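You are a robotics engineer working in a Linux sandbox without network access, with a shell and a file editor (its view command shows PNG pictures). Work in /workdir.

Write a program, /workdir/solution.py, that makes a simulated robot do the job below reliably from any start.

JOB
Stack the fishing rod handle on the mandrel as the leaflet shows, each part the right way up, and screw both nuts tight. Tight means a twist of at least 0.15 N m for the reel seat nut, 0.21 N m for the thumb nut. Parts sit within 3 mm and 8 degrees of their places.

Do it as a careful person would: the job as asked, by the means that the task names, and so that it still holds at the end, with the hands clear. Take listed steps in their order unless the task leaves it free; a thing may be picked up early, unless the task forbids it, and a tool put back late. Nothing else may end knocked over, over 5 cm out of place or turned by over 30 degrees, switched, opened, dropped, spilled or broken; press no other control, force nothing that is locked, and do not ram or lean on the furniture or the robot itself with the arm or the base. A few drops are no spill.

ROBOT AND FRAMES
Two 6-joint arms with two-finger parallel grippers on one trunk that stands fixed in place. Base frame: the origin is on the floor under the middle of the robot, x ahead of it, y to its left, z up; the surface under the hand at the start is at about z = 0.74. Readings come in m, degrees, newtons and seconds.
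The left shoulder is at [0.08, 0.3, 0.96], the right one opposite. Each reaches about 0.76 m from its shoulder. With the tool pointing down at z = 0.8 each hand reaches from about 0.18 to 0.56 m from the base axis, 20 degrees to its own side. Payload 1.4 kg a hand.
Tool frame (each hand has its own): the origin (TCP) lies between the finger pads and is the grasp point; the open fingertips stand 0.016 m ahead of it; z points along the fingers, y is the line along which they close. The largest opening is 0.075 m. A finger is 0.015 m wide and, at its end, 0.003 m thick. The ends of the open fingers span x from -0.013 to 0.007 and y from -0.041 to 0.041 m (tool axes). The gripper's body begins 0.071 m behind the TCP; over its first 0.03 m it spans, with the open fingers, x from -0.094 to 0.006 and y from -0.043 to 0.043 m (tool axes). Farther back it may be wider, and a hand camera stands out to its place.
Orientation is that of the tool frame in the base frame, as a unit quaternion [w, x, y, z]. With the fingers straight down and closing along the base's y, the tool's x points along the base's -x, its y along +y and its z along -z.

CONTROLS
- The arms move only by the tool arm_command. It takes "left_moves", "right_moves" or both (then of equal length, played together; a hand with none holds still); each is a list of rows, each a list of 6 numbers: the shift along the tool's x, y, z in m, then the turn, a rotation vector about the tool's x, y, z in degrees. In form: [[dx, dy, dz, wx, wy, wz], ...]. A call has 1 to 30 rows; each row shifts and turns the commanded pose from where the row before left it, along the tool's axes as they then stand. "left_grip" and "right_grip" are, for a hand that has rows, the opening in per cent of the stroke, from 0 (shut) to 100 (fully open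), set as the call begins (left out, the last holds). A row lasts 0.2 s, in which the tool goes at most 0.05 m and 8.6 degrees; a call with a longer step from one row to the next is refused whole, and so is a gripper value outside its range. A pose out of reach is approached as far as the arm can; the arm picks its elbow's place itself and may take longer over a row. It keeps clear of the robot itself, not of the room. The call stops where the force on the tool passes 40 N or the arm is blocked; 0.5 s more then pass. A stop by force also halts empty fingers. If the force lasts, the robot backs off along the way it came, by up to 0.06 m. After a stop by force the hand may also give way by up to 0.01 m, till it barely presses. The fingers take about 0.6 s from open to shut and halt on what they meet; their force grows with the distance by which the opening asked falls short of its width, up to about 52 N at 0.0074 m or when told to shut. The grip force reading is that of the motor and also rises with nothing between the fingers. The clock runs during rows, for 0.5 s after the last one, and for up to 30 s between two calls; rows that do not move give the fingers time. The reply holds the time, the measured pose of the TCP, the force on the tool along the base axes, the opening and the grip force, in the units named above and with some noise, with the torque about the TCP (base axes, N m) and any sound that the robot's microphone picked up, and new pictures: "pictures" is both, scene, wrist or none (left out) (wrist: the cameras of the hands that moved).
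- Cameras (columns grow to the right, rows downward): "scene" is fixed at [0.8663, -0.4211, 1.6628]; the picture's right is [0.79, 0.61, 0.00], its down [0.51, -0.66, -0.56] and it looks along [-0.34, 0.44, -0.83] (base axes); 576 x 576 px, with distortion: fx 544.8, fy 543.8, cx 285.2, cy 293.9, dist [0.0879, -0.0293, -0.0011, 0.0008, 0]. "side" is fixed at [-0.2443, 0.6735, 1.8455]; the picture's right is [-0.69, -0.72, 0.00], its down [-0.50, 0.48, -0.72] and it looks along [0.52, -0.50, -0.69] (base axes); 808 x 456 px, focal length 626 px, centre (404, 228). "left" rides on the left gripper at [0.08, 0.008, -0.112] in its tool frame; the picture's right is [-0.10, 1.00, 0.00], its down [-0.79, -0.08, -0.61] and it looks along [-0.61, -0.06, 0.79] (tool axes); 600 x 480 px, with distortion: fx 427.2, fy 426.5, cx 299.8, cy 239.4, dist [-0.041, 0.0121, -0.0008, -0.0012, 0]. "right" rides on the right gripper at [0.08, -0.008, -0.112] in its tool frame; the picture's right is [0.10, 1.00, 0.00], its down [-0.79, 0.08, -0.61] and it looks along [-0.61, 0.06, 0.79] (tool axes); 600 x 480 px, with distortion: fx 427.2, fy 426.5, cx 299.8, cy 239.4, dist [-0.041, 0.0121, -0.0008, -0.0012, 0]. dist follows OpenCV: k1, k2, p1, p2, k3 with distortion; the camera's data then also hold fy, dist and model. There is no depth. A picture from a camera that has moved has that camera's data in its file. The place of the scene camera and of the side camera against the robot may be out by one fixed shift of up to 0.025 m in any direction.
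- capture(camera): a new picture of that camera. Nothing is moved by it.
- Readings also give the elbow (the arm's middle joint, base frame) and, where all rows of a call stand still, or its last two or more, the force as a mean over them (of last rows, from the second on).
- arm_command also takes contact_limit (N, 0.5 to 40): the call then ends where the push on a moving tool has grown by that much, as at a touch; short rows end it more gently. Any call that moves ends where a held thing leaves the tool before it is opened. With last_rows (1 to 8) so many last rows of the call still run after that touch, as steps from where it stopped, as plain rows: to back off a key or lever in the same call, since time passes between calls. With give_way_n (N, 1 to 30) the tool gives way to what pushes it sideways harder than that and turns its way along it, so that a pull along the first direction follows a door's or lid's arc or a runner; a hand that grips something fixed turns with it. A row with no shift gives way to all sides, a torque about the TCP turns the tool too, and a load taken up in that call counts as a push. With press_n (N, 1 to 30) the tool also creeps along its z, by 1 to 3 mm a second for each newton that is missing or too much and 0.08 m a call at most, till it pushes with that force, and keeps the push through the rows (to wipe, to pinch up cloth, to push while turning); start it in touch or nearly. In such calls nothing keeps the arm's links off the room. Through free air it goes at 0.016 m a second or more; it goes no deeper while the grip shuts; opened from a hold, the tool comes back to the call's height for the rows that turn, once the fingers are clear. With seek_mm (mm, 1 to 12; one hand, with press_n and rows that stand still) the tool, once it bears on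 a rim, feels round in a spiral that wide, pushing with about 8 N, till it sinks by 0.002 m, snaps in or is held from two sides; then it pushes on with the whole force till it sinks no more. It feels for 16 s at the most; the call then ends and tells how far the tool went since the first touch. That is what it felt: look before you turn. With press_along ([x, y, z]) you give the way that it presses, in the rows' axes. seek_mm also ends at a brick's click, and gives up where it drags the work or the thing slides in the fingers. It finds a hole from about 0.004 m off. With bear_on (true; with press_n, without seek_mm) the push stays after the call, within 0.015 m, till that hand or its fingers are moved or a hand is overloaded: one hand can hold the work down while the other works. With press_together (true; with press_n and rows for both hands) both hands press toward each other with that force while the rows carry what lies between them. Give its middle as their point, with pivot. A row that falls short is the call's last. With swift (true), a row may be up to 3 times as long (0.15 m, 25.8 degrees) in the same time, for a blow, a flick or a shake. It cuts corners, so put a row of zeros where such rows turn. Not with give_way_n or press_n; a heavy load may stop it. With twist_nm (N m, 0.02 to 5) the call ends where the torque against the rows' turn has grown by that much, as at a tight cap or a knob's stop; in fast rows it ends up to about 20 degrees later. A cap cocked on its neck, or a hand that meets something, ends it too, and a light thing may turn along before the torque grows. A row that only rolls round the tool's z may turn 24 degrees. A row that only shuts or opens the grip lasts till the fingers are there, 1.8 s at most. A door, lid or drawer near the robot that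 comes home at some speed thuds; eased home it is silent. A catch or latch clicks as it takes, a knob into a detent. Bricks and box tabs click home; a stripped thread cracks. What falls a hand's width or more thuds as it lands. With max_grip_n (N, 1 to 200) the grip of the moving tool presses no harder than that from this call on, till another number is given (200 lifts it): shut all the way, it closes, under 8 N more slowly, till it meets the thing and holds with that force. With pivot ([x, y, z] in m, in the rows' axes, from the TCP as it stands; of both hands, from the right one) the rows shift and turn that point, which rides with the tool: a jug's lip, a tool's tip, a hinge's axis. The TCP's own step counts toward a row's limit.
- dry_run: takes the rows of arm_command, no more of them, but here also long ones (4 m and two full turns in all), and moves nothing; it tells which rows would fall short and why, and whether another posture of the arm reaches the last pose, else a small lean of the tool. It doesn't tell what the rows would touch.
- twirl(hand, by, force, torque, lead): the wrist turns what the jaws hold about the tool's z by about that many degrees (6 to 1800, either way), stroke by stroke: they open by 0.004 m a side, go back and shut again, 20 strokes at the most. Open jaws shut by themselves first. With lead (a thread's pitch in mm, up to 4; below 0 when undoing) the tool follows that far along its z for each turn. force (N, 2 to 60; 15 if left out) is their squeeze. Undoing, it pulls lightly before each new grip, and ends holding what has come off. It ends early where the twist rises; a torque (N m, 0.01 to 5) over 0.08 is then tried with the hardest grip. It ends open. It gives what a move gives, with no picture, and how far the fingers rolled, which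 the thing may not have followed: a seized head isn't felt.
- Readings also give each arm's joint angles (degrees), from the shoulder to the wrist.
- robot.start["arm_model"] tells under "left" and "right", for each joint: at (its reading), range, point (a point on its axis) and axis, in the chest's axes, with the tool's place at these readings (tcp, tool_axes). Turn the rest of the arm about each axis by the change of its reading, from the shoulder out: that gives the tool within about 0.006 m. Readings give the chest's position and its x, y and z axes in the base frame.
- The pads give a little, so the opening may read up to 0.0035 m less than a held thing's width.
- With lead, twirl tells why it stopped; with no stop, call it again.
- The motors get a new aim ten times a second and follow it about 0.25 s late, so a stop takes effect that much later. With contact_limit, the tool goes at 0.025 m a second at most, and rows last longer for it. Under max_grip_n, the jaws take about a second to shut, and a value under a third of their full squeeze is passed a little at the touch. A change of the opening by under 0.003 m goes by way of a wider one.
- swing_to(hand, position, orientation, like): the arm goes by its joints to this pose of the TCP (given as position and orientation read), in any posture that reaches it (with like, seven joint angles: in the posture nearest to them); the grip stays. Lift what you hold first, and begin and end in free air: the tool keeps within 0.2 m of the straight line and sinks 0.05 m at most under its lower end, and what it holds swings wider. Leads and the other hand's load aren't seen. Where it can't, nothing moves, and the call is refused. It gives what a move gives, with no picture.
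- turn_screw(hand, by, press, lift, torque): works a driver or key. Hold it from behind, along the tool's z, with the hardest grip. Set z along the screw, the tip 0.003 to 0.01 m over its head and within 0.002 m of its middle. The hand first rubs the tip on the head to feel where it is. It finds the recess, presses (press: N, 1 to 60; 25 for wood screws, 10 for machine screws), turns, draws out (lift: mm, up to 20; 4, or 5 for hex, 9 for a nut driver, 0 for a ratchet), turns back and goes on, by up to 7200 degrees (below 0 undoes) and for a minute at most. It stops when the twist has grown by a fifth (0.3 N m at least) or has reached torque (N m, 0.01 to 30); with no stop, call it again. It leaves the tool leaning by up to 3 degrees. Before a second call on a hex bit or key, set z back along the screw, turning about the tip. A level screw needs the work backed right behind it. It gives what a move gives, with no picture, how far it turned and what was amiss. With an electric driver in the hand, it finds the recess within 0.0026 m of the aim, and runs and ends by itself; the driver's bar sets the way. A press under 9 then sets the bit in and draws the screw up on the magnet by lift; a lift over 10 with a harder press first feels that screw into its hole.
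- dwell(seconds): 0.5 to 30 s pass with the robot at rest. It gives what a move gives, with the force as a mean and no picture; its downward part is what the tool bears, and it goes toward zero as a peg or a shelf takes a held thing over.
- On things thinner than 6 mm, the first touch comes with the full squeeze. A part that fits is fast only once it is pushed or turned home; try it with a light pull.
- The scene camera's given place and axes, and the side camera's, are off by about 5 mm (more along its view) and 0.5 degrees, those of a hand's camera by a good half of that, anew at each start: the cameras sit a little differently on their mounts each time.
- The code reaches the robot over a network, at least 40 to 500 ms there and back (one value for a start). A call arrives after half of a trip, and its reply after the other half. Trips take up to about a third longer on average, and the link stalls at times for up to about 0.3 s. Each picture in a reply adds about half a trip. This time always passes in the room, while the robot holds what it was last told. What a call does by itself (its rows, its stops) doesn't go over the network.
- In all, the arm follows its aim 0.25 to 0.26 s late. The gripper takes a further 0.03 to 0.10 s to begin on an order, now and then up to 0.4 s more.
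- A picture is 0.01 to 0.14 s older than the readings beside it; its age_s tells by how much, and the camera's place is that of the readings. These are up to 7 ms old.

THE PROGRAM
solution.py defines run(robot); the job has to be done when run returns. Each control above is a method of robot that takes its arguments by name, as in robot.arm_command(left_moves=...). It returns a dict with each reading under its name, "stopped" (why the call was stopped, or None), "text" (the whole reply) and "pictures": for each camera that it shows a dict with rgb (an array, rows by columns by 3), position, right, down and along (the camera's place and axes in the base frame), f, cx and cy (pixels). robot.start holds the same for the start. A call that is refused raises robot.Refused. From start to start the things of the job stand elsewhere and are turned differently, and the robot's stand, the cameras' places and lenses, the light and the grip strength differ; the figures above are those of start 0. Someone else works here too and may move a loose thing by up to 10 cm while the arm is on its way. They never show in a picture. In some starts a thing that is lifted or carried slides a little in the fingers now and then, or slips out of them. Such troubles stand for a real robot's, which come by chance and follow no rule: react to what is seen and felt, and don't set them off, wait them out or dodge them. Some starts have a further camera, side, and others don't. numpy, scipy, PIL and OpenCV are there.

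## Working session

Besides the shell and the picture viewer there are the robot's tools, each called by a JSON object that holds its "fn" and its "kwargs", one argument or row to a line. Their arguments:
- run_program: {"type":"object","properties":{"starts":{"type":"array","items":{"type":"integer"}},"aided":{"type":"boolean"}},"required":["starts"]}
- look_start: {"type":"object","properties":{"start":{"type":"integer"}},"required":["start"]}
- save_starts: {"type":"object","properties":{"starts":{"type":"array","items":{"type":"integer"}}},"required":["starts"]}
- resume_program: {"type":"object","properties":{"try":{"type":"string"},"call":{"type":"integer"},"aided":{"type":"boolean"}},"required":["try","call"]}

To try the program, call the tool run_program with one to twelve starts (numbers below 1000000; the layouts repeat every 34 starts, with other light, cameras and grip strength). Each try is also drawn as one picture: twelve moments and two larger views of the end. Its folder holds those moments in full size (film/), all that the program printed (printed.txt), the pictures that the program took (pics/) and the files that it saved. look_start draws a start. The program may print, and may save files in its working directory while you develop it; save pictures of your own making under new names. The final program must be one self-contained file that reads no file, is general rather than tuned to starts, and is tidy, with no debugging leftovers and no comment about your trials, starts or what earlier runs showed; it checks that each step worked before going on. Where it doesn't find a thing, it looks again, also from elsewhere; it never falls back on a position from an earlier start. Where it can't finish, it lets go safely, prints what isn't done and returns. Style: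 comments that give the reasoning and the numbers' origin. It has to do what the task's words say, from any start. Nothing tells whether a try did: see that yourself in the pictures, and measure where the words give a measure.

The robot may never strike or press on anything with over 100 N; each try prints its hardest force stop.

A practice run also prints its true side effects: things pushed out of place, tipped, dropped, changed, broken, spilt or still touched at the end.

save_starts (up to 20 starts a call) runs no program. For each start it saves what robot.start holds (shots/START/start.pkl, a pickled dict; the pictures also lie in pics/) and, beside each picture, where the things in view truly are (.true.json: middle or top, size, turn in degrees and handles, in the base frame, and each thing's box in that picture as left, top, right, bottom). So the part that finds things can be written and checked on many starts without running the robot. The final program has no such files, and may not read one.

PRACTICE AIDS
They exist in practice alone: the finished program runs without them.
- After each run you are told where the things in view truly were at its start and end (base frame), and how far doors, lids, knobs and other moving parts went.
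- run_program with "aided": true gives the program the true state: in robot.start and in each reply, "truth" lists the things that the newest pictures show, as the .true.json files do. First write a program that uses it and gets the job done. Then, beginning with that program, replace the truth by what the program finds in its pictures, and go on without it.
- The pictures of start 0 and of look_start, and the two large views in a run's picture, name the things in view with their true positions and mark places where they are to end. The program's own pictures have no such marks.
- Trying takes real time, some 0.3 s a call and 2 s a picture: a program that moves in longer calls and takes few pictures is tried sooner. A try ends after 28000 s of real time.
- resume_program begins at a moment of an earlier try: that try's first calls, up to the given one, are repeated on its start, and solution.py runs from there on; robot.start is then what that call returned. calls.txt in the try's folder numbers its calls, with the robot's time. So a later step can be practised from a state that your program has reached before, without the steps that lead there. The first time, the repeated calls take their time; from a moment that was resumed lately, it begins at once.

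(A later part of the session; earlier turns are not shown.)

```bash
cd /workdir && cat src/c_view.py src/d_kin.py src/e_arm.py
```

```text
# ------------------------------------------------------------------ seeing

class View:
    """One picture of a hand camera, with the readings that go with it."""

    def __init__(self, arm, picture, other=None, screens=()):
        self.arm, self.reading, self.screens = arm, arm.reading, screens
        self.hands = [(hand, hand.reading) for hand in (arm, other) if hand]
        self.focal = np.array([picture["f"], picture.get("fy", picture["f"])])
        self.centre = np.array([picture["cx"], picture["cy"]])
        self.lens = np.array(picture.get("dist", np.zeros(5)), float)
        given = pose(picture["position"])
        axes = np.array([picture["right"], picture["down"], picture["along"]]).T
        given[:3, :3] = Rotation.from_matrix(axes).as_matrix()
        self.in_tool = inverse(self.reading.pose) @ given
        self.nudge = np.zeros(3)
        matrix = np.diag([*self.focal, 1.0])
        matrix[:2, 2] = self.centre
        rgb = np.asarray(picture["rgb"], np.float32)
        maps = cv2.initUndistortRectifyMap(matrix, self.lens, None, matrix, rgb.shape[1::-1], cv2.CV_32FC1)
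        rgb = cv2.remap(rgb, *maps, cv2.INTER_LINEAR, borderMode=cv2.BORDER_REPLICATE)
        self.rgb = cv2.GaussianBlur(rgb, (0, 0), 0.7)
        # Gradients relative to the local brightness: black parts get edges too.
        level = cv2.GaussianBlur(rgb.mean(2), (0, 0), 4)[..., None] + 30
        self.slopes = [cv2.Sobel(self.rgb, cv2.CV_32F, 1 - k, k, scale=1 / 8) / level for k in (0, 1)]

    def tool(self):
        return self.arm.true_pose(self.reading)

    def camera(self):
        mount = self.arm.errors[6:12]
        return moved(self.tool() @ moved(self.in_tool, mount[:3], mount[3:]), self.nudge)

    def pixels(self, points):
        """Pixels of points given in the camera's frame."""
        return points[..., :2] / np.maximum(points[..., 2:], 0.01) * self.focal + self.centre

    def contains(self, pixels, margin=3):
        return ((pixels > margin) & (pixels < np.array(self.rgb.shape[1::-1]) - 1 - margin)).all(-1)

    def shows(self, points):
        """Which points (base frame) are in the picture and not behind a hand or a known part."""
        camera = self.camera()
        shown = self.contains(self.pixels(apply(inverse(camera), points)))
        for arm, reading in self.hands:
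            nudge, margin = (self.nudge, 0.7 * MM) if arm is self.arm else (0.0, 1.5 * MM)
            into = inverse(moved(arm.true_pose(reading), nudge))
            shown &= ~hand_model(round(reading.gap / MM)).hides(apply(into, points), apply(into, camera[:3, 3]), margin)
        for shape, foot in self.screens:
            shown &= ~shape.hides(points - foot, camera[:3, 3] - foot)
        return shown

    def sample(self, image, pixels):
        return cv2.remap(image, pixels.astype(np.float32), None, cv2.INTER_LINEAR)

    def normals(self, points, tangents):
        along = unit(tangents[..., :2] - points[..., :2] / points[..., 2:] * tangents[..., 2:])
        return np.stack([-along[..., 1], along[..., 0]], -1)

    def edges(self, pixels, normals):
        """Colour contrast across the normals, less where the edge runs another way."""
        gx, gy = (self.sample(slope, pixels) for slope in self.slopes)
        normals = normals.astype(np.float32)
        across = ((gx * normals[..., :1] + gy * normals[..., 1:]) ** 2).sum(-1)
        return np.sqrt(across) * (across / ((gx ** 2 + gy ** 2).sum(-1) + 1e-9)) ** 2


FAINT = 0.02


def clarity(contrast):
    """0 to 1: a faint true edge counts nearly as much as a glint."""
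    return contrast ** 2 / (contrast ** 2 + FAINT ** 2)


def seen_outline(view, shape, frame, spacing=MM):
    """The outline's points and tangents in the camera's frame, and the share of it that shows."""
    camera = view.camera()
    points, tangents = shape.outline(apply(inverse(frame), camera[:3, 3]), spacing)
    shown = np.ones(len(points), bool) if isinstance(shape, Fingers) else view.shows(apply(frame, points))
    into = inverse(camera) @ frame
    return apply(into, points[shown]), tangents[shown] @ into[:3, :3].T, shown.mean()


def shift_scores(view, shape, frame, shifts, spacing=2 * MM):
    """How much of the outline lies on edges for each shift of the frame, and the share that shows."""
    points, tangents, share = seen_outline(view, shape, frame, spacing)
    if not len(points):
        return np.zeros(len(shifts)), 0.0
    points = (points + (shifts @ view.camera()[:3, :3])[:, None]).astype(np.float32)
    return clarity(view.edges(view.pixels(points), view.normals(points, tangents))).mean(1), share


def colour_of(view, shape, frame):
    """Log brightness and two log colour ratios of the body's faces, or None where they are hidden."""
    camera = view.camera()
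    points = apply(frame, shape.surface(apply(inverse(frame), camera[:3, 3])))
    points = points[view.shows(points)]
    if len(points) < 5:
        return None
    red, green, blue = np.log(view.sample(view.rgb, view.pixels(apply(inverse(camera), points))[None])[0].T + 10)
    return np.median([(red + green + blue) / 3, red - green, green - blue], axis=1)


def lattice(*spans):
    """All sums of the given (direction, reach, step) ranges."""
    shifts = np.zeros((1, 3))
    for direction, reach, step in spans:
        count = int(round(reach / step))
        line = np.arange(-count, count + 1)[:, None] * step * np.asarray(direction)
        shifts = (shifts[:, None] + line).reshape(-1, 3)
    return shifts


@dataclass
class Fit:
    frame: np.ndarray
    score: float
    covariance: np.ndarray


def fit(views, shape, frame, spread, reaches=(4, 3, 2, 2, 2)):
    """Pulls the outline onto the nearest edges; spread is the prior of shift and turn."""
    start, spread = frame, np.maximum(spread, 1e-7)
    for reach in reaches:
        matrix = np.diag(spread ** -2.0)
        vector = matrix @ np.concatenate(difference(start, frame))
        scores = []
        for view in views:
            points, tangents, _ = seen_outline(view, shape, frame)
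            if len(points) < 8:
                continue
            camera = view.camera()
            pixels, normals = view.pixels(points), view.normals(points, tangents)
            steps = np.arange(-reach - 0.5, reach + 0.6, 0.5)
            contrast = view.edges(pixels[:, None] + steps[:, None] * normals[:, None], normals[:, None])
            scores.append(clarity(contrast[:, len(steps) // 2]))
            contrast = cv2.GaussianBlur(contrast, (3, 1), 0)
            left, middle, right = contrast[:, :-2], contrast[:, 1:-1], contrast[:, 2:]
            merit = np.sqrt(middle) * (middle >= left) * (middle >= right) * np.exp(-(steps[1:-1] / reach) ** 2)
            best = np.arange(len(points)), merit.argmax(1)
            bend = 2 * middle[best] - left[best] - right[best]
            miss = steps[1:-1][best[1]] + 0.25 * (right[best] - left[best]) / np.maximum(bend, 1e-9)
            weight = (merit[best] > 0) * clarity(middle[best]) / (1 + (miss / (0.4 * reach)) ** 2)
            slope = np.c_[normals, -(normals * points[:, :2]).sum(1) / points[:, 2]]
            slope = (slope * view.focal[0] / points[:, 2:]) @ camera[:3, :3].T
            slope = np.c_[slope, np.cross(apply(camera, points) - frame[:3, 3], slope)]
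            matrix += slope.T @ (slope * weight[:, None])
            vector += slope.T @ (weight * miss)
        step = np.linalg.solve(matrix, vector)
        frame = moved(frame, step[:3], step[3:])
    return Fit(frame, np.concatenate(scores).mean() if scores else 0.0, np.linalg.inv(matrix))


# -------------------------------------------------------------------- arms

@dataclass(eq=False)
class Reading:
    pose: np.ndarray
    joints: np.ndarray
    gap: float
    force: np.ndarray
    torque: np.ndarray


class Linkage:
    """An arm's joints, and the errors between what is read and what is true."""

    JOINTS = [0, 1, 3, 4, 5, 6]  # the third of the seven readings is a dummy
    STIFFNESS = np.array([300, 400, 250, 14, 14, 14])  # N m per radian, from load against lag

    def __init__(self, start, side):
        model = start["arm_model"][side]
        chest = pose(start["chest position"])
        chest[:3, :3] = np.array(start["chest axes"]).T
        self.side = side
        self.rest = np.radians(model["at"])[self.JOINTS]
        self.limits = np.radians(model["range"])[self.JOINTS]
        self.points = apply(chest, np.array(model["point"])[self.JOINTS])
        self.axes = unit(np.array(model["axis"])[self.JOINTS] @ chest[:3, :3].T)
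        self.rest_pose = chest @ pose(model["tcp"], turn_of(np.array(model["tool_axes"]).T))
        self.set_errors(np.zeros(15))
        self.read(start)

    def set_errors(self, errors):
        """Six joint zeros, the camera mount's shift and turn, the TCP's shift at the start."""
        self.errors, self.known = errors, {}
        self.base = pose(self.rest_pose[:3, 3] + errors[12:] - self.chain(self.rest + errors[:6])[0][:3, 3])

    def read(self, reply):
        def value(name):
            return np.array(reply[f"{self.side}_{name}"], float)
        turn = Rotation.from_quat(np.roll(value("orientation"), -1)).as_rotvec()
        self.reading = Reading(pose(value("position"), turn), np.radians(value("joint angles"))[self.JOINTS],
                               float(value("finger_gap")), value("contact_force"), value("torque"))

    def chain(self, joints):
        """The tool's pose and each joint's point and axis."""
        frame, points, axes = np.eye(4), [], []
        for point, axis, angle in zip(self.points, self.axes, joints - self.rest):
            points.append(apply(frame, point))
            axes.append(frame[:3, :3] @ axis)
            link = pose(turn=axis * angle)
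            link[:3, 3] = point - link[:3, :3] @ point
            frame = frame @ link
        return frame @ self.rest_pose, np.array(points), np.array(axes)

    def solve(self, goal):
        """Joint angles for a pose, and whether they meet it."""
        joints = self.rest.copy()
        for _ in range(40):
            frame, points, axes = self.chain(joints)
            shift, turn = difference(goal, frame)
            miss = np.r_[shift, 0.2 * turn]  # a radian weighs as 0.2 m, the hand's length
            if np.linalg.norm(miss) < 0.05 * MM:
                return joints, True
            slope = np.r_[np.cross(axes, frame[:3, 3] - points).T, 0.2 * axes.T]
            step = np.linalg.solve(slope.T @ slope + 1e-4 * np.eye(6), slope.T @ miss)
            joints = np.clip(joints + step * min(1, 0.4 / abs(step).max()), *self.limits.T)
        return joints, False

    def true_pose(self, reading=None):
        reading = reading or self.reading
        if reading not in self.known:
            change = self.chain(reading.joints + self.errors[:6])[0] @ inverse(self.chain(reading.joints)[0])
            self.known[reading] = self.base @ change @ reading.pose
        return self.known[reading]

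    def as_read(self, goal):
        """The reading at which the tool truly stands at the goal."""
        goal = inverse(self.base) @ goal
        joints = self.solve(goal)[0]
        return self.chain(joints - self.errors[:6])[0] @ inverse(self.chain(joints)[0]) @ goal

    def pushing(self, frame, force, torque=(0, 0, 0)):
        """The aim with which the tool, held at frame, exerts just this force and torque."""
        at, points, axes = self.chain(self.solve(frame)[0])
        slope = np.r_[np.cross(axes, at[:3, 3] - points).T, axes.T]
        give = slope @ (slope.T @ np.r_[force, torque] / self.STIFFNESS)
        return moved(frame, give[:3], give[3:])

    def bearing(self, position):
        away = np.asarray(position) - self.points[0]
        return np.degrees(np.arctan2(away[1], away[0]))


class Arm(Linkage):
    """Moves one arm through poses given in the true base frame."""

    WIDEST = 75 * MM

    def __init__(self, robot, side):
        super().__init__(robot.start, side)
        self.robot = robot
        self.sign = 1 if side == "left" else -1
        self.aim = self.reading.pose  # the commanded pose, which the robot doesn't report
        self.other = None
        self.mount = np.zeros(6)
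        self.load = None  # the part in the fingers
        self.grip = None  # and its pose in the tool frame
        self.origin = None  # the foot and the yaw at which it was picked up

    def rows_to(self, goal, step, turn_step):
        """Rows along the straight line from the present aim to a goal as read."""
        rows = []
        for frame in between(self.aim, goal, step, turn_step):
            change = inverse(self.aim) @ frame
            # The robot rounds each row; rounding here too keeps the aim from drifting.
            row = np.r_[change[:3, 3].round(4), np.degrees(turn_of(change)).round(1)]
            self.aim = self.aim @ pose(row[:3], np.radians(row[3:]))
            rows.append(row.tolist())
        return rows

    def move(self, *goals, step=45 * MM, turn_step=8.0, rest=0, gap=None, **options):
        """Goes through the goals and rests for some rows; returns why it stopped short, or None."""
        rows = [row for goal in goals for row in self.rows_to(self.as_read(goal), step, turn_step)]
        rows += [[0.0] * 6] * rest
        if gap is not None:
            options[f"{self.side}_grip"] = float(np.clip(100 * gap / self.WIDEST, 0, 100))
        for first in range(0, len(rows), 30):
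            options[f"{self.side}_moves"] = rows[first:first + 30]
            reply = self.robot.arm_command(**options)
            self.read(reply)
            self.other.read(reply)
            if reply["stopped"] or "out of reach" in reply["text"]:
                self.correct(1.0)
                return reply["stopped"] or "out of reach"
        return None

    def correct(self, share=0.7):
        """Counts a share of the present miss into the aim, so that the next move makes up for it."""
        shift, turn = difference(self.reading.pose, self.aim)
        self.aim = moved(self.aim, share * shift, share * turn)

    def settle(self, goal, tolerance):
        """Works against sag and friction till the tool is at the goal; returns the miss that is left."""
        for attempt in range(4):
            if attempt:
                self.correct()
            self.move(goal, step=12 * MM, turn_step=4.0)
            miss = np.linalg.norm(difference(goal, self.true_pose())[0])
            if miss < tolerance:
                break
        return miss

    def close(self, squeeze):
        self.move(rest=1, gap=0.0, max_grip_n=float(squeeze))

    def open(self, gap):
        self.move(rest=1, gap=gap)
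        self.load = None

    def holds(self, part):
        """Whether the gap fits the part; the pads give by up to 3.5 mm."""
        return 2 * part.shape.corners[:, 0].min() - 3.5 * MM < self.reading.gap < 2 * part.shape.radius + 3 * MM

    def check_load(self):
        if self.load and not self.holds(self.load):
            self.load = None
            raise Trouble("it left the fingers")

    def held(self):
        return self.true_pose() @ self.grip

    def carrying(self, foot, yaw, pitch=0.0):
        """The tool's pose that holds the load upright at foot; pitch raises the fingers about it."""
        turn = Rotation.from_euler("ZY", [yaw, -pitch], degrees=True).as_rotvec()
        return pose(foot, turn) @ inverse(self.grip)

    def mirrored(self, x, y, z, yaw, tilt):
        """A pose given for the left arm, on this arm's side."""
        return tool_pose([x, y * self.sign, z], yaw * self.sign, tilt)

    def reaches(self, *frames):
        """Whether each pose is in reach, 2 degrees or more inside all joint limits."""
        for frame in frames:
            joints, met = self.solve(inverse(self.base) @ frame)
            room = (joints - self.errors[:6] - self.limits.T) * [[1], [-1]]
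            # The elbow is straight at 14 degrees; near that the arm falls far behind its aim.
            if not met or room.min() < np.radians(2) or joints[2] < np.radians(35):
                return False
            if (apply(frame, hand_model(0).pieces[-1])[:, ::2] < PLINTH).all(1).any():
                return False
        return True

    def cloud(self):
        """Points on the hand, and round the wrist and forearm, which are about 80 mm thick."""
        elbow, wrist, hand = self.chain(self.reading.joints)[1][2:5]
        line = np.r_[np.linspace(elbow, wrist, 10), np.linspace(wrist, hand, 3)]
        around = (line[:, None] + 40 * MM * np.r_[np.eye(3), -np.eye(3)]).reshape(-1, 3)
        return np.r_[apply(self.true_pose(), hand_model(round(self.reading.gap / MM)).cloud()), around]
```

```bash
cd /workdir && cat src/f_find.py src/g_cal.py src/h_bench.py
```

```text
# ------------------------------------------------------------ finding parts

RIM_Z = TRAY_Z + 13 * MM  # the middling height of a part's top rim


def rims(view, count=40):
    """Middles of level circles, found in the picture redrawn as a plan at RIM_Z."""
    camera = view.camera()
    axes = [np.arange(max(low, at - 0.45), min(high, at + 0.45), MM) for at, (low, high) in zip(camera[:2, 3], BENCH)]
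    plan = np.stack(np.meshgrid(*axes, [RIM_Z]), -1)[:, :, 0]
    pixels = view.pixels(apply(inverse(camera), plan))
    image = np.log(view.sample(view.rgb, pixels) + 30)
    gx, gy = (cv2.Sobel(image, cv2.CV_32F, 1 - k, k, scale=1 / 8) for k in (0, 1))
    power = (gx ** 2 + gy ** 2).sum(2)
    weight = view.contains(pixels) / (power + FAINT ** 2)
    # Edge directions as doubled angles, so that dark on light counts as light on dark.
    doubled = [(gx ** 2 - gy ** 2).sum(2) * weight, 2 * (gx * gy).sum(2) * weight]
    y, x = np.mgrid[-21:22, -21:22]
    answers = []
    for radius in np.geomspace(4.5, 19, 16):
        ring = np.exp(-(np.hypot(x, y) - radius) ** 2 / 0.7)
        answers.append(sum(cv2.filter2D(field, -1, ring / ring.sum() * wave(2 * np.arctan2(y, x)))
                           for field, wave in zip(doubled, (np.cos, np.sin))))
    answer = np.max(answers, axis=0)
    peaks = (answer == cv2.dilate(answer, np.ones((11, 11)))) & (answer > 0.35)
    places = plan[peaks][np.argsort(-answer[peaks])]
    return places[view.shows(places)][:count]


def along_ray(view, point, z):
    """Where the line of sight through the point is at the height z."""
    eye = view.camera()[:3, 3]
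    return eye + (point - eye) * (z - eye[2]) / (point[2] - eye[2])


def sight_axes(view, point):
    """Unit vectors across, up and along the line of sight."""
    along = unit(point - view.camera()[:3, 3])
    across = unit(np.cross(along, UP))
    return across, np.cross(across, along), along


def find_mount(views):
    """The camera's true seat on the gripper, from where the fingertips show."""
    found = []
    for view in views:
        tool, camera, fingers = view.tool(), view.camera(), Fingers(view.reading.gap)
        right, down, along = camera[:3, :3].T
        shifts = lattice((right, 8 * MM, 0.7 * MM), (down, 8 * MM, 0.7 * MM), (along, 10 * MM, 2 * MM))
        best = shifts[shift_scores(view, fingers, tool, shifts)[0].argmax()]
        seen = fit([view], fingers, moved(tool, best), [4 * MM] * 3 + [0.005] * 3)
        found.append(np.concatenate(difference(inverse(seen.frame) @ camera, view.in_tool)))
    return np.median(found, axis=0)


def joint_scores(views, shape, frame, shifts, spacing=2 * MM):
    """shift_scores over several views, each counted by how much of the outline it shows."""
    scores, shares = zip(*(shift_scores(view, shape, frame, shifts, spacing) for view in views))
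    return np.dot(shares, scores) / (sum(shares) + 1e-9)


def find_tip(view, place, reach):
    """The mandrel's tip near a place: where the rod's flanks end in a chamfer."""
    across, up, along = sight_axes(view, place)
    shifts = lattice((across, reach, 0.25 * MM), (UP, reach, 0.25 * MM))
    flanks, end, beyond = (shift_scores(view, shape, pose(place), shifts, MM)[0]
                           for shape in (TIP.shape, TIP_END, BEYOND_TIP))
    merit = 2 * flanks + end - 0.5 * beyond - 0.15 * (np.linalg.norm(shifts, axis=1) / reach) ** 2
    return fit([view], TIP.shape, pose(place + shifts[merit.argmax()]), [0.7 * MM] * 3 + [0.005] * 3, (2, 1.5, 1.5))


def locate(view, shape, frame, sideways, upward, turns=((0, 0, 0),)):
    """The body within reach of where it is expected, trying it with each of the turns."""
    across, up, along = sight_axes(view, frame[:3, 3])
    shifts = lattice((across, sideways, 0.5 * MM), (up, upward, 0.5 * MM), (along, 4 * MM, 4 * MM))
    merit = np.array([shift_scores(view, shape, moved(frame, turn=turn), shifts)[0] for turn in turns])
    # Of two matches that are nearly as good, the one nearer to the expected pose wins.
    merit -= 0.05 * (np.linalg.norm(shifts, axis=1) / sideways) ** 2 + 0.15 * np.linalg.norm(turns, axis=1)[:, None]
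    turn, shift = np.unravel_index(merit.argmax(), merit.shape)
    spread = [2 * MM] * 3 + [0.05 if len(turns) > 1 else 0.01] * 3
    return fit([view], shape, moved(frame, shifts[shift], turns[turn]), spread, (3, 2, 2, 2))


def block_yaw(views, block, place):
    """The direction of a block's long side, from -90 to 90 degrees."""
    def score(yaw):
        return joint_scores(views, block, pose(place, np.radians(yaw) * UP), np.zeros((1, 3)))[0]
    return max(range(-90, 90, 3), key=score)


# -------------------------------------------------------------- calibration

class Sighting:
    """Where a thing showed in one view, kept relative to the camera."""

    def __init__(self, view, part, seen, above=0.0, plumb=False):
        self.view, self.part, self.above, self.score = view, part, above, seen.score
        self.relative = inverse(view.camera()) @ seen.frame
        ray = seen.frame[:3, 3] - view.camera()[:3, 3]
        covariance = seen.covariance.copy()
        covariance[:3, :3] += (0.003 ** 2 * ray @ ray) * np.eye(3) + 0.03 ** 2 * np.outer(ray, ray)
        covariance[3:, 3:] += (0.003 if plumb else 0.3) ** 2 * np.eye(3)
        self.whitening = np.linalg.inv(np.linalg.cholesky(covariance))

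    def frame(self):
        return moved(self.view.camera() @ self.relative, -self.above * UP)


def triangulate(sightings):
    """The place that agrees best with all sightings of one thing."""
    weights = [(sighting.whitening.T @ sighting.whitening)[:3, :3] for sighting in sightings]
    return np.linalg.solve(sum(weights), sum(weight @ sighting.frame()[:3, 3]
                                             for weight, sighting in zip(weights, sightings)))


ERROR_SPREAD = np.r_[np.radians([0.7, 1.5, 1.0, 3.0, 1.5, 3.0]), [0.3 * MM] * 3, [0.002] * 3, [4 * MM] * 3]


def calibrate(arms, sightings):
    """Adjusts the arms' errors and the things' places till all sightings agree; returns the places."""
    parts = list(dict.fromkeys(sighting.part for sighting in sightings))
    owner = np.array([parts.index(sighting.part) for sighting in sightings])
    whitening = np.array([sighting.whitening for sighting in sightings])

    def seen_with(errors):
        for arm, own in zip(arms, errors.reshape(2, -1)):
            arm.set_errors(own)
        frames = np.array([sighting.frame() for sighting in sightings])
        return np.c_[frames[:, :3, 3], Rotation.from_matrix(frames[:, :3, :3]).as_rotvec()]

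    errors = np.concatenate([arm.errors for arm in arms])
    places = np.array([np.median(seen_with(errors)[owner == k, :3], axis=0) for k in range(len(parts))])
    places[:, 2] = [part.level for part in parts]
    expected = np.concatenate([np.r_[np.zeros(6), arm.mount, np.zeros(3)] for arm in arms] + list(places))
    firmness = np.concatenate([ERROR_SPREAD] * 2 + [[1.0, 1.0, 0.4 * MM]] * len(parts)) ** -2.0
    by_place = -np.einsum("np,ij->nipj", np.eye(len(parts))[owner], np.eye(6, 3)).reshape(len(owner), 6, -1)
    for tolerances in ((30, 15, 8, 5), (5, 3, 3), (2, 2, 2)):
        slope = np.stack([seen_with(errors + step) for step in np.eye(30) * 1e-5], -1)
        seen = seen_with(errors)
        slope = whitening @ np.concatenate([(slope - seen[..., None]) / 1e-5, by_place], -1)
        miss = np.einsum("nij,nj->ni", whitening, seen - np.c_[places[owner], 0 * places[owner]])
        step = np.zeros(len(expected))
        for tolerance in tolerances:
            weight = 1 / (1 + ((miss + slope @ step) ** 2).sum(1) / tolerance ** 2)
            matrix = np.einsum("n,nij,nik->jk", weight, slope, slope) + np.diag(firmness)
            pull = firmness * (expected - np.r_[errors, places.ravel()])
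            step = np.linalg.solve(matrix, pull - np.einsum("n,nij,ni->j", weight, slope, miss))
        errors, places = errors + step[:30], places + step[30:].reshape(-1, 3)
    seen_with(errors)
    return dict(zip(parts, places)), weight


COLOUR_SPREAD = np.array([0.3, 0.08, 0.08])


def colour_fault(view, part, frame):
    """0 for the part's own colour, 1 at the edge of what light and camera make of it."""
    colour = colour_of(view, part.shape, frame)
    if colour is None:
        return 0.5
    spread = COLOUR_SPREAD + 0.15 * np.abs(part.colour) * [0, 1, 1]
    return (((colour - part.colour) / spread) ** 2).sum() / 9


def detect(view, parts, level=None):
    """Sightings of everything in the view that looks like one of the parts, standing upright."""
    sightings = []
    for rim, part in product(rims(view), {part.name: part for part in parts}.values()):
        for height in set(part.shape.rims[-2:, 1]):
            frame = pose(along_ray(view, rim, (level or part.level) + height) - height * UP)
            if colour_fault(view, part, frame) > 1.5:
                continue
            across, up, along = sight_axes(view, rim)
            shifts = lattice((across, 1.5 * MM, 0.5 * MM), (up, 1.5 * MM, 0.5 * MM), (along, 15 * MM, 15 * MM))
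            scores, share = shift_scores(view, part.shape, frame, shifts)
            if share < 0.6 or scores.max() < 0.6:
                continue
            seen = fit([view], part.shape, moved(frame, shifts[scores.argmax()]), [5 * MM] * 3 + [0.02] * 3)
            seen.score -= 0.25 * colour_fault(view, part, seen.frame)
            if seen.score > 0.6:
                sightings.append(Sighting(view, part, seen))
    return sightings


def assign(sightings, parts):
    """Gives each part the place where most speaks for it; returns the sightings that agree."""
    places, best = [], {}
    for sighting in sorted(sightings, key=lambda sighting: -sighting.score):
        at = along_ray(sighting.view, sighting.frame()[:3, 3], sighting.part.level)[:2]
        near = [k for k, place in enumerate(places) if np.linalg.norm(place - at) < 14 * MM]
        if not near:
            places.append(at)
        key = near[0] if near else len(places) - 1, sighting.part.name
        best.setdefault(key, {}).setdefault(sighting.view, sighting)
    evidence = np.array([[sum((sighting.score - 0.6) ** 2 for sighting in best.get((k, part.name), {}).values())
                          for part in parts] for k in range(len(places))]).reshape(len(places), len(parts))
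    agreed = []
    for k, p in zip(*linear_sum_assignment(-evidence)):
        if evidence[k, p] > 0.2 ** 2:
            for sighting in best[k, parts[p].name].values():
                agreed.append(copy(sighting))
                agreed[-1].part = parts[p]
    return agreed


# ---------------------------------------------------------------- the bench

def cheapest(options, penalty):
    """Of (cost, option) pairs, the total and the option with the least cost plus penalty."""
    best = np.inf, None
    for cost, option in sorted(options, key=lambda pair: pair[0]):
        if cost >= best[0]:
            break
        best = min(best, (cost + penalty(option), option), key=lambda pair: pair[0])
    if best[1] is None:
        raise Trouble("out of reach")
    return best


def drawn_back(frame, back, up=0.0):
    """The tool's pose moved level against the way its fingers point, and up."""
    return moved(frame, back * unit(np.cross(UP, frame[:3, 1])) + up * UP)


class Obstacles:
    """Clouds of points that a hand has to keep clear of."""

    def __init__(self, clouds):
        self.points = np.vstack(clouds)
        self.firsts = np.cumsum([0] + [len(cloud) for cloud in clouds[:-1]])

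    def crowding(self, frame, gap, margin, carrier=None):
        """0 with the margin kept to all things, 1 for each at half of it, 8 for each that is touched."""
        hand = hand_model(round(gap / MM))
        points = apply(inverse(frame), self.points)
        distance = hand.distance(points)
        if carrier and carrier.load:
            distance = np.minimum(distance, carrier.load.shape.distance(apply(inverse(carrier.grip), points)))
        # With the fingers raised, the camera hangs about as low as their tips.
        over_tray = apply(frame, hand.pieces[-1])[:, 2].min() - TRAY_Z
        rooms = np.r_[np.minimum.reduceat(distance, self.firsts), over_tray]
        return (np.maximum(2 - 2 * rooms / margin, 0) ** 3).sum()


# Poses as x, y, z, yaw, tilt for the left arm. From the lookouts the two cameras cover the
# bench, and each joint turns far enough for its error to show.
LOOKOUTS = [(0.40, 0.32, 0.94, 0, 25), (0.36, 0.30, 0.90, -10, 45), (0.30, 0.30, 0.90, 15, 0),
            (0.33, 0.19, 0.95, 25, 25), (0.30, 0.20, 0.92, -45, 5), (0.36, 0.20, 0.96, -40, 28),
            (0.40, 0.24, 0.95, -85, 20)]
PARKED = (0.32, 0.34, 0.95, 0, 30)


class Bench:
    """Knows what stands where, finds it again, and gets the hands round it."""

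    def __init__(self, robot):
        self.robot = robot
        self.left, self.right = self.arms = Arm(robot, "left"), Arm(robot, "right")
        self.left.other, self.right.other = self.right, self.left
        self.places = {}  # the foot of each thing that isn't in a hand
        self.last_seen = {}
        self.blocks = []  # clouds of the mandrel's base and the strips

    def on_axis(self, z):
        return np.r_[self.places[MANDREL][:2], z]

    def forget(self, part):
        self.last_seen[part] = self.places.pop(part)
        return self.last_seen[part]

    def things(self, but):
        return [(ROD if part is MANDREL else part.shape, foot) for part, foot in self.places.items() if part not in but]

    def obstacles(self, but=(), hand=None):
        clouds = self.blocks + [shape.cloud() + foot for shape, foot in self.things(but)]
        return Obstacles(clouds + ([hand.cloud()] if hand else []))

    def look(self, arm, *at):
        """A new view, in which all known things but those looked at count as screens."""
        picture = self.robot.capture(camera=arm.side)["pictures"][arm.side]
        return View(arm, picture, arm.other, self.things(at))

    def travel(self, arm, goal, gap=None):
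        """Goes through free air: straight if that is clear, else drawn back or over things."""
        obstacles = self.obstacles(hand=arm.other)
        widest = max(arm.reading.gap, gap or 0)

        def ways_out(frame):
            # At 0.90 m a hand passes over all loose parts, at 1.07 m over the mandrel.
            rises = sorted({max(z - frame[2, 3], 0) for z in (0, 0.90, 1.07)})
            return [drawn_back(frame, back, up) for back in (0, 80 * MM) for up in rises]

        exits, entries = ways_out(arm.true_pose()), ways_out(goal)
        stops = exits + entries

        @lru_cache(maxsize=None)
        def leg(start, end):
            return between(stops[start], stops[end], 15 * MM, 6) if start != end else []

        @lru_cache(maxsize=None)
        def leg_penalty(start, end):
            if not arm.reaches(*leg(start, end)[:-1 if end == len(exits) else None][::-5]):
                return np.inf
            return sum(obstacles.crowding(frame, widest, 30 * MM, arm) for frame in leg(start, end))

        routes = [((0, a), (a, b), (b, len(exits))) for a in range(len(exits)) for b in range(len(exits), len(stops))]
        cost, route = cheapest([(0.2 * sum(len(leg(*ends)) for ends in route), route) for route in routes],
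                               lambda route: sum(leg_penalty(*ends) for ends in route))
        say("travel", arm.side, route, round(cost, 1), np.array([leg_penalty(*e) for e in route]))  #DEV
        stopped = arm.move(*[stops[end] for start, end in route if start != end], step=35 * MM, rest=1, gap=gap)
        arm.check_load()
        if stopped:
            raise Trouble(stopped)
        arm.correct()

    def park(self, arm):
        self.go_and_wait(arm, arm.mirrored(*PARKED))

    def make_room(self, arm, spot):
        """Parks the other hand if it waits within a hand's length of where this one is to work."""
        if np.linalg.norm((arm.other.true_pose()[:3, 3] - spot)[:2]) < 0.24:
            self.park(arm.other)

    def go_and_wait(self, arm, goal):
        """Takes an empty hand to a pose, unless it is about there."""
        shift, turn = difference(goal, arm.true_pose())
        if np.linalg.norm(shift) > 15 * MM or np.linalg.norm(turn) > np.radians(5):
            self.travel(arm, goal, arm.WIDEST)

    def survey(self):
        """Finds the kit, and calibrates both arms on it."""
        views = []
        for arm in self.arms:
            own = [self.look(arm)]
            for lookout in LOOKOUTS:
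                arm.move(arm.mirrored(*lookout), rest=1)
                own.append(self.look(arm))
            arm.move(arm.mirrored(*PARKED))
            arm.mount = find_mount(own)
            arm.set_errors(np.r_[np.zeros(6), arm.mount, np.zeros(3)])
            views += own
        kit = PARTS + [MANDREL]
        found = [detect(view, kit) for view in views]
        # At first the views disagree by centimetres, too much to tell the two cork rings apart.
        calibrate(self.arms, [seen for own in found for seen in assign(own, kit) if seen.part.shape is not CORK])
        sightings = assign(sum(found, []), kit)
        self.places = calibrate(self.arms, sightings)[0]
        say("missing", [p.name for p in kit if p not in self.places])  #DEV
        if MANDREL not in self.places:
            raise Trouble("no mandrel was seen from any lookout")
        self.add_block(views, BASE, self.on_axis(BASE_Z))
        for arm in self.arms:
            sightings += self.circle_mandrel(arm)
        self.places = calibrate(self.arms, sightings)[0]
        keep(self, "survey", sightings)  #DEV
        for part in PARTS:
            if part not in self.places:
                views.append(self.search(part))
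            if self.places[part][2] > STRIP_Z - 3 * MM:
                self.add_block(views, STRIP, self.places[part])

    def add_block(self, views, block, place):
        self.blocks.append(apply(pose(place, np.radians(block_yaw(views, block, place)) * UP), block.cloud()))

    def circle_mandrel(self, arm):
        """Sightings of the upright rod's foot and tip, from the postures that the work needs."""
        sightings = []
        for turn, z in ((35, 0.87), (35, 1.04), (0, 1.04), (-35, 1.04), (-35, 0.87)):
            yaw = arm.bearing(self.on_axis(z)) - turn * arm.sign
            self.travel(arm, tool_pose(self.on_axis(z) - 70 * MM * heading(yaw), yaw, 52))
            view = self.look(arm, MANDREL)
            if z > TIP_Z:
                seen, above = find_tip(view, self.on_axis(TIP_Z), 12 * MM), TIP_Z - FLANGE_Z
            else:
                flange = locate(view, MANDREL.shape, pose(self.places[MANDREL]), 10 * MM, 10 * MM)
                seen, above = fit([view], ROD, flange.frame, [2 * MM] * 3 + [0.01] * 3), 0.0
            show(view, "mandrel", (TIP.shape if above else MANDREL.shape, seen))  #DEV
            if seen.score > 0.5:
                sightings.append(Sighting(view, MANDREL, seen, above, plumb=True))
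        self.park(arm)
        return sightings

    def search(self, part):
        """Looks for a part: from three sides where it or its neighbour was, then all over the bench."""
        seen_at = {**self.last_seen, **self.places}
        hint = seen_at[min(seen_at, key=lambda other: (other is MANDREL, abs(other.stacked - part.stacked)))]
        spots = [np.array([x, y, TRAY_Z]) for x in (0.36, 0.55) for y in (-0.36, -0.18, 0.0, 0.18, 0.36)]
        spots.sort(key=lambda spot: np.linalg.norm(spot - hint))
        for spot, turn in [(hint, 0), (hint, 40), (hint, -40)] + [(spot, turn) for turn in (0, 40) for spot in spots]:
            arm = self.left if spot[1] > 0 else self.right
            yaw = arm.bearing(spot) - turn * arm.sign
            lookout = tool_pose(np.r_[spot[:2], 0.88] - 90 * MM * heading(yaw), yaw, 18)
            if not arm.reaches(lookout) or self.obstacles().crowding(lookout, arm.WIDEST, 30 * MM):
                continue
            self.make_room(arm, spot)
            self.travel(arm, lookout, arm.WIDEST)
            view = self.look(arm)
            found = [(seen.score, along_ray(view, seen.frame()[:3, 3], level))
                     for level in {TABLE_Z, TRAY_Z, BASE_Z, part.level} for seen in detect(view, [part], level)]
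            found = [(score - 10 * abs(foot[2] - part.level), foot) for score, foot in found
                     if score > 0.72 and self.is_free(foot)]
            say("search", part.name, spot * 1e3, turn, [(round(s, 2), f * 1e3) for s, f in found])  #DEV
            if found:
                self.places[part] = max(found, key=lambda pair: pair[0])[1]
                return view
        raise Trouble(f"no {part.name} stands upright in sight")

    def is_free(self, foot):
        """Whether a sighting there can't be one of the things already known."""
        return all(np.linalg.norm((foot - place)[:2]) > 20 * MM for place in self.places.values())
```

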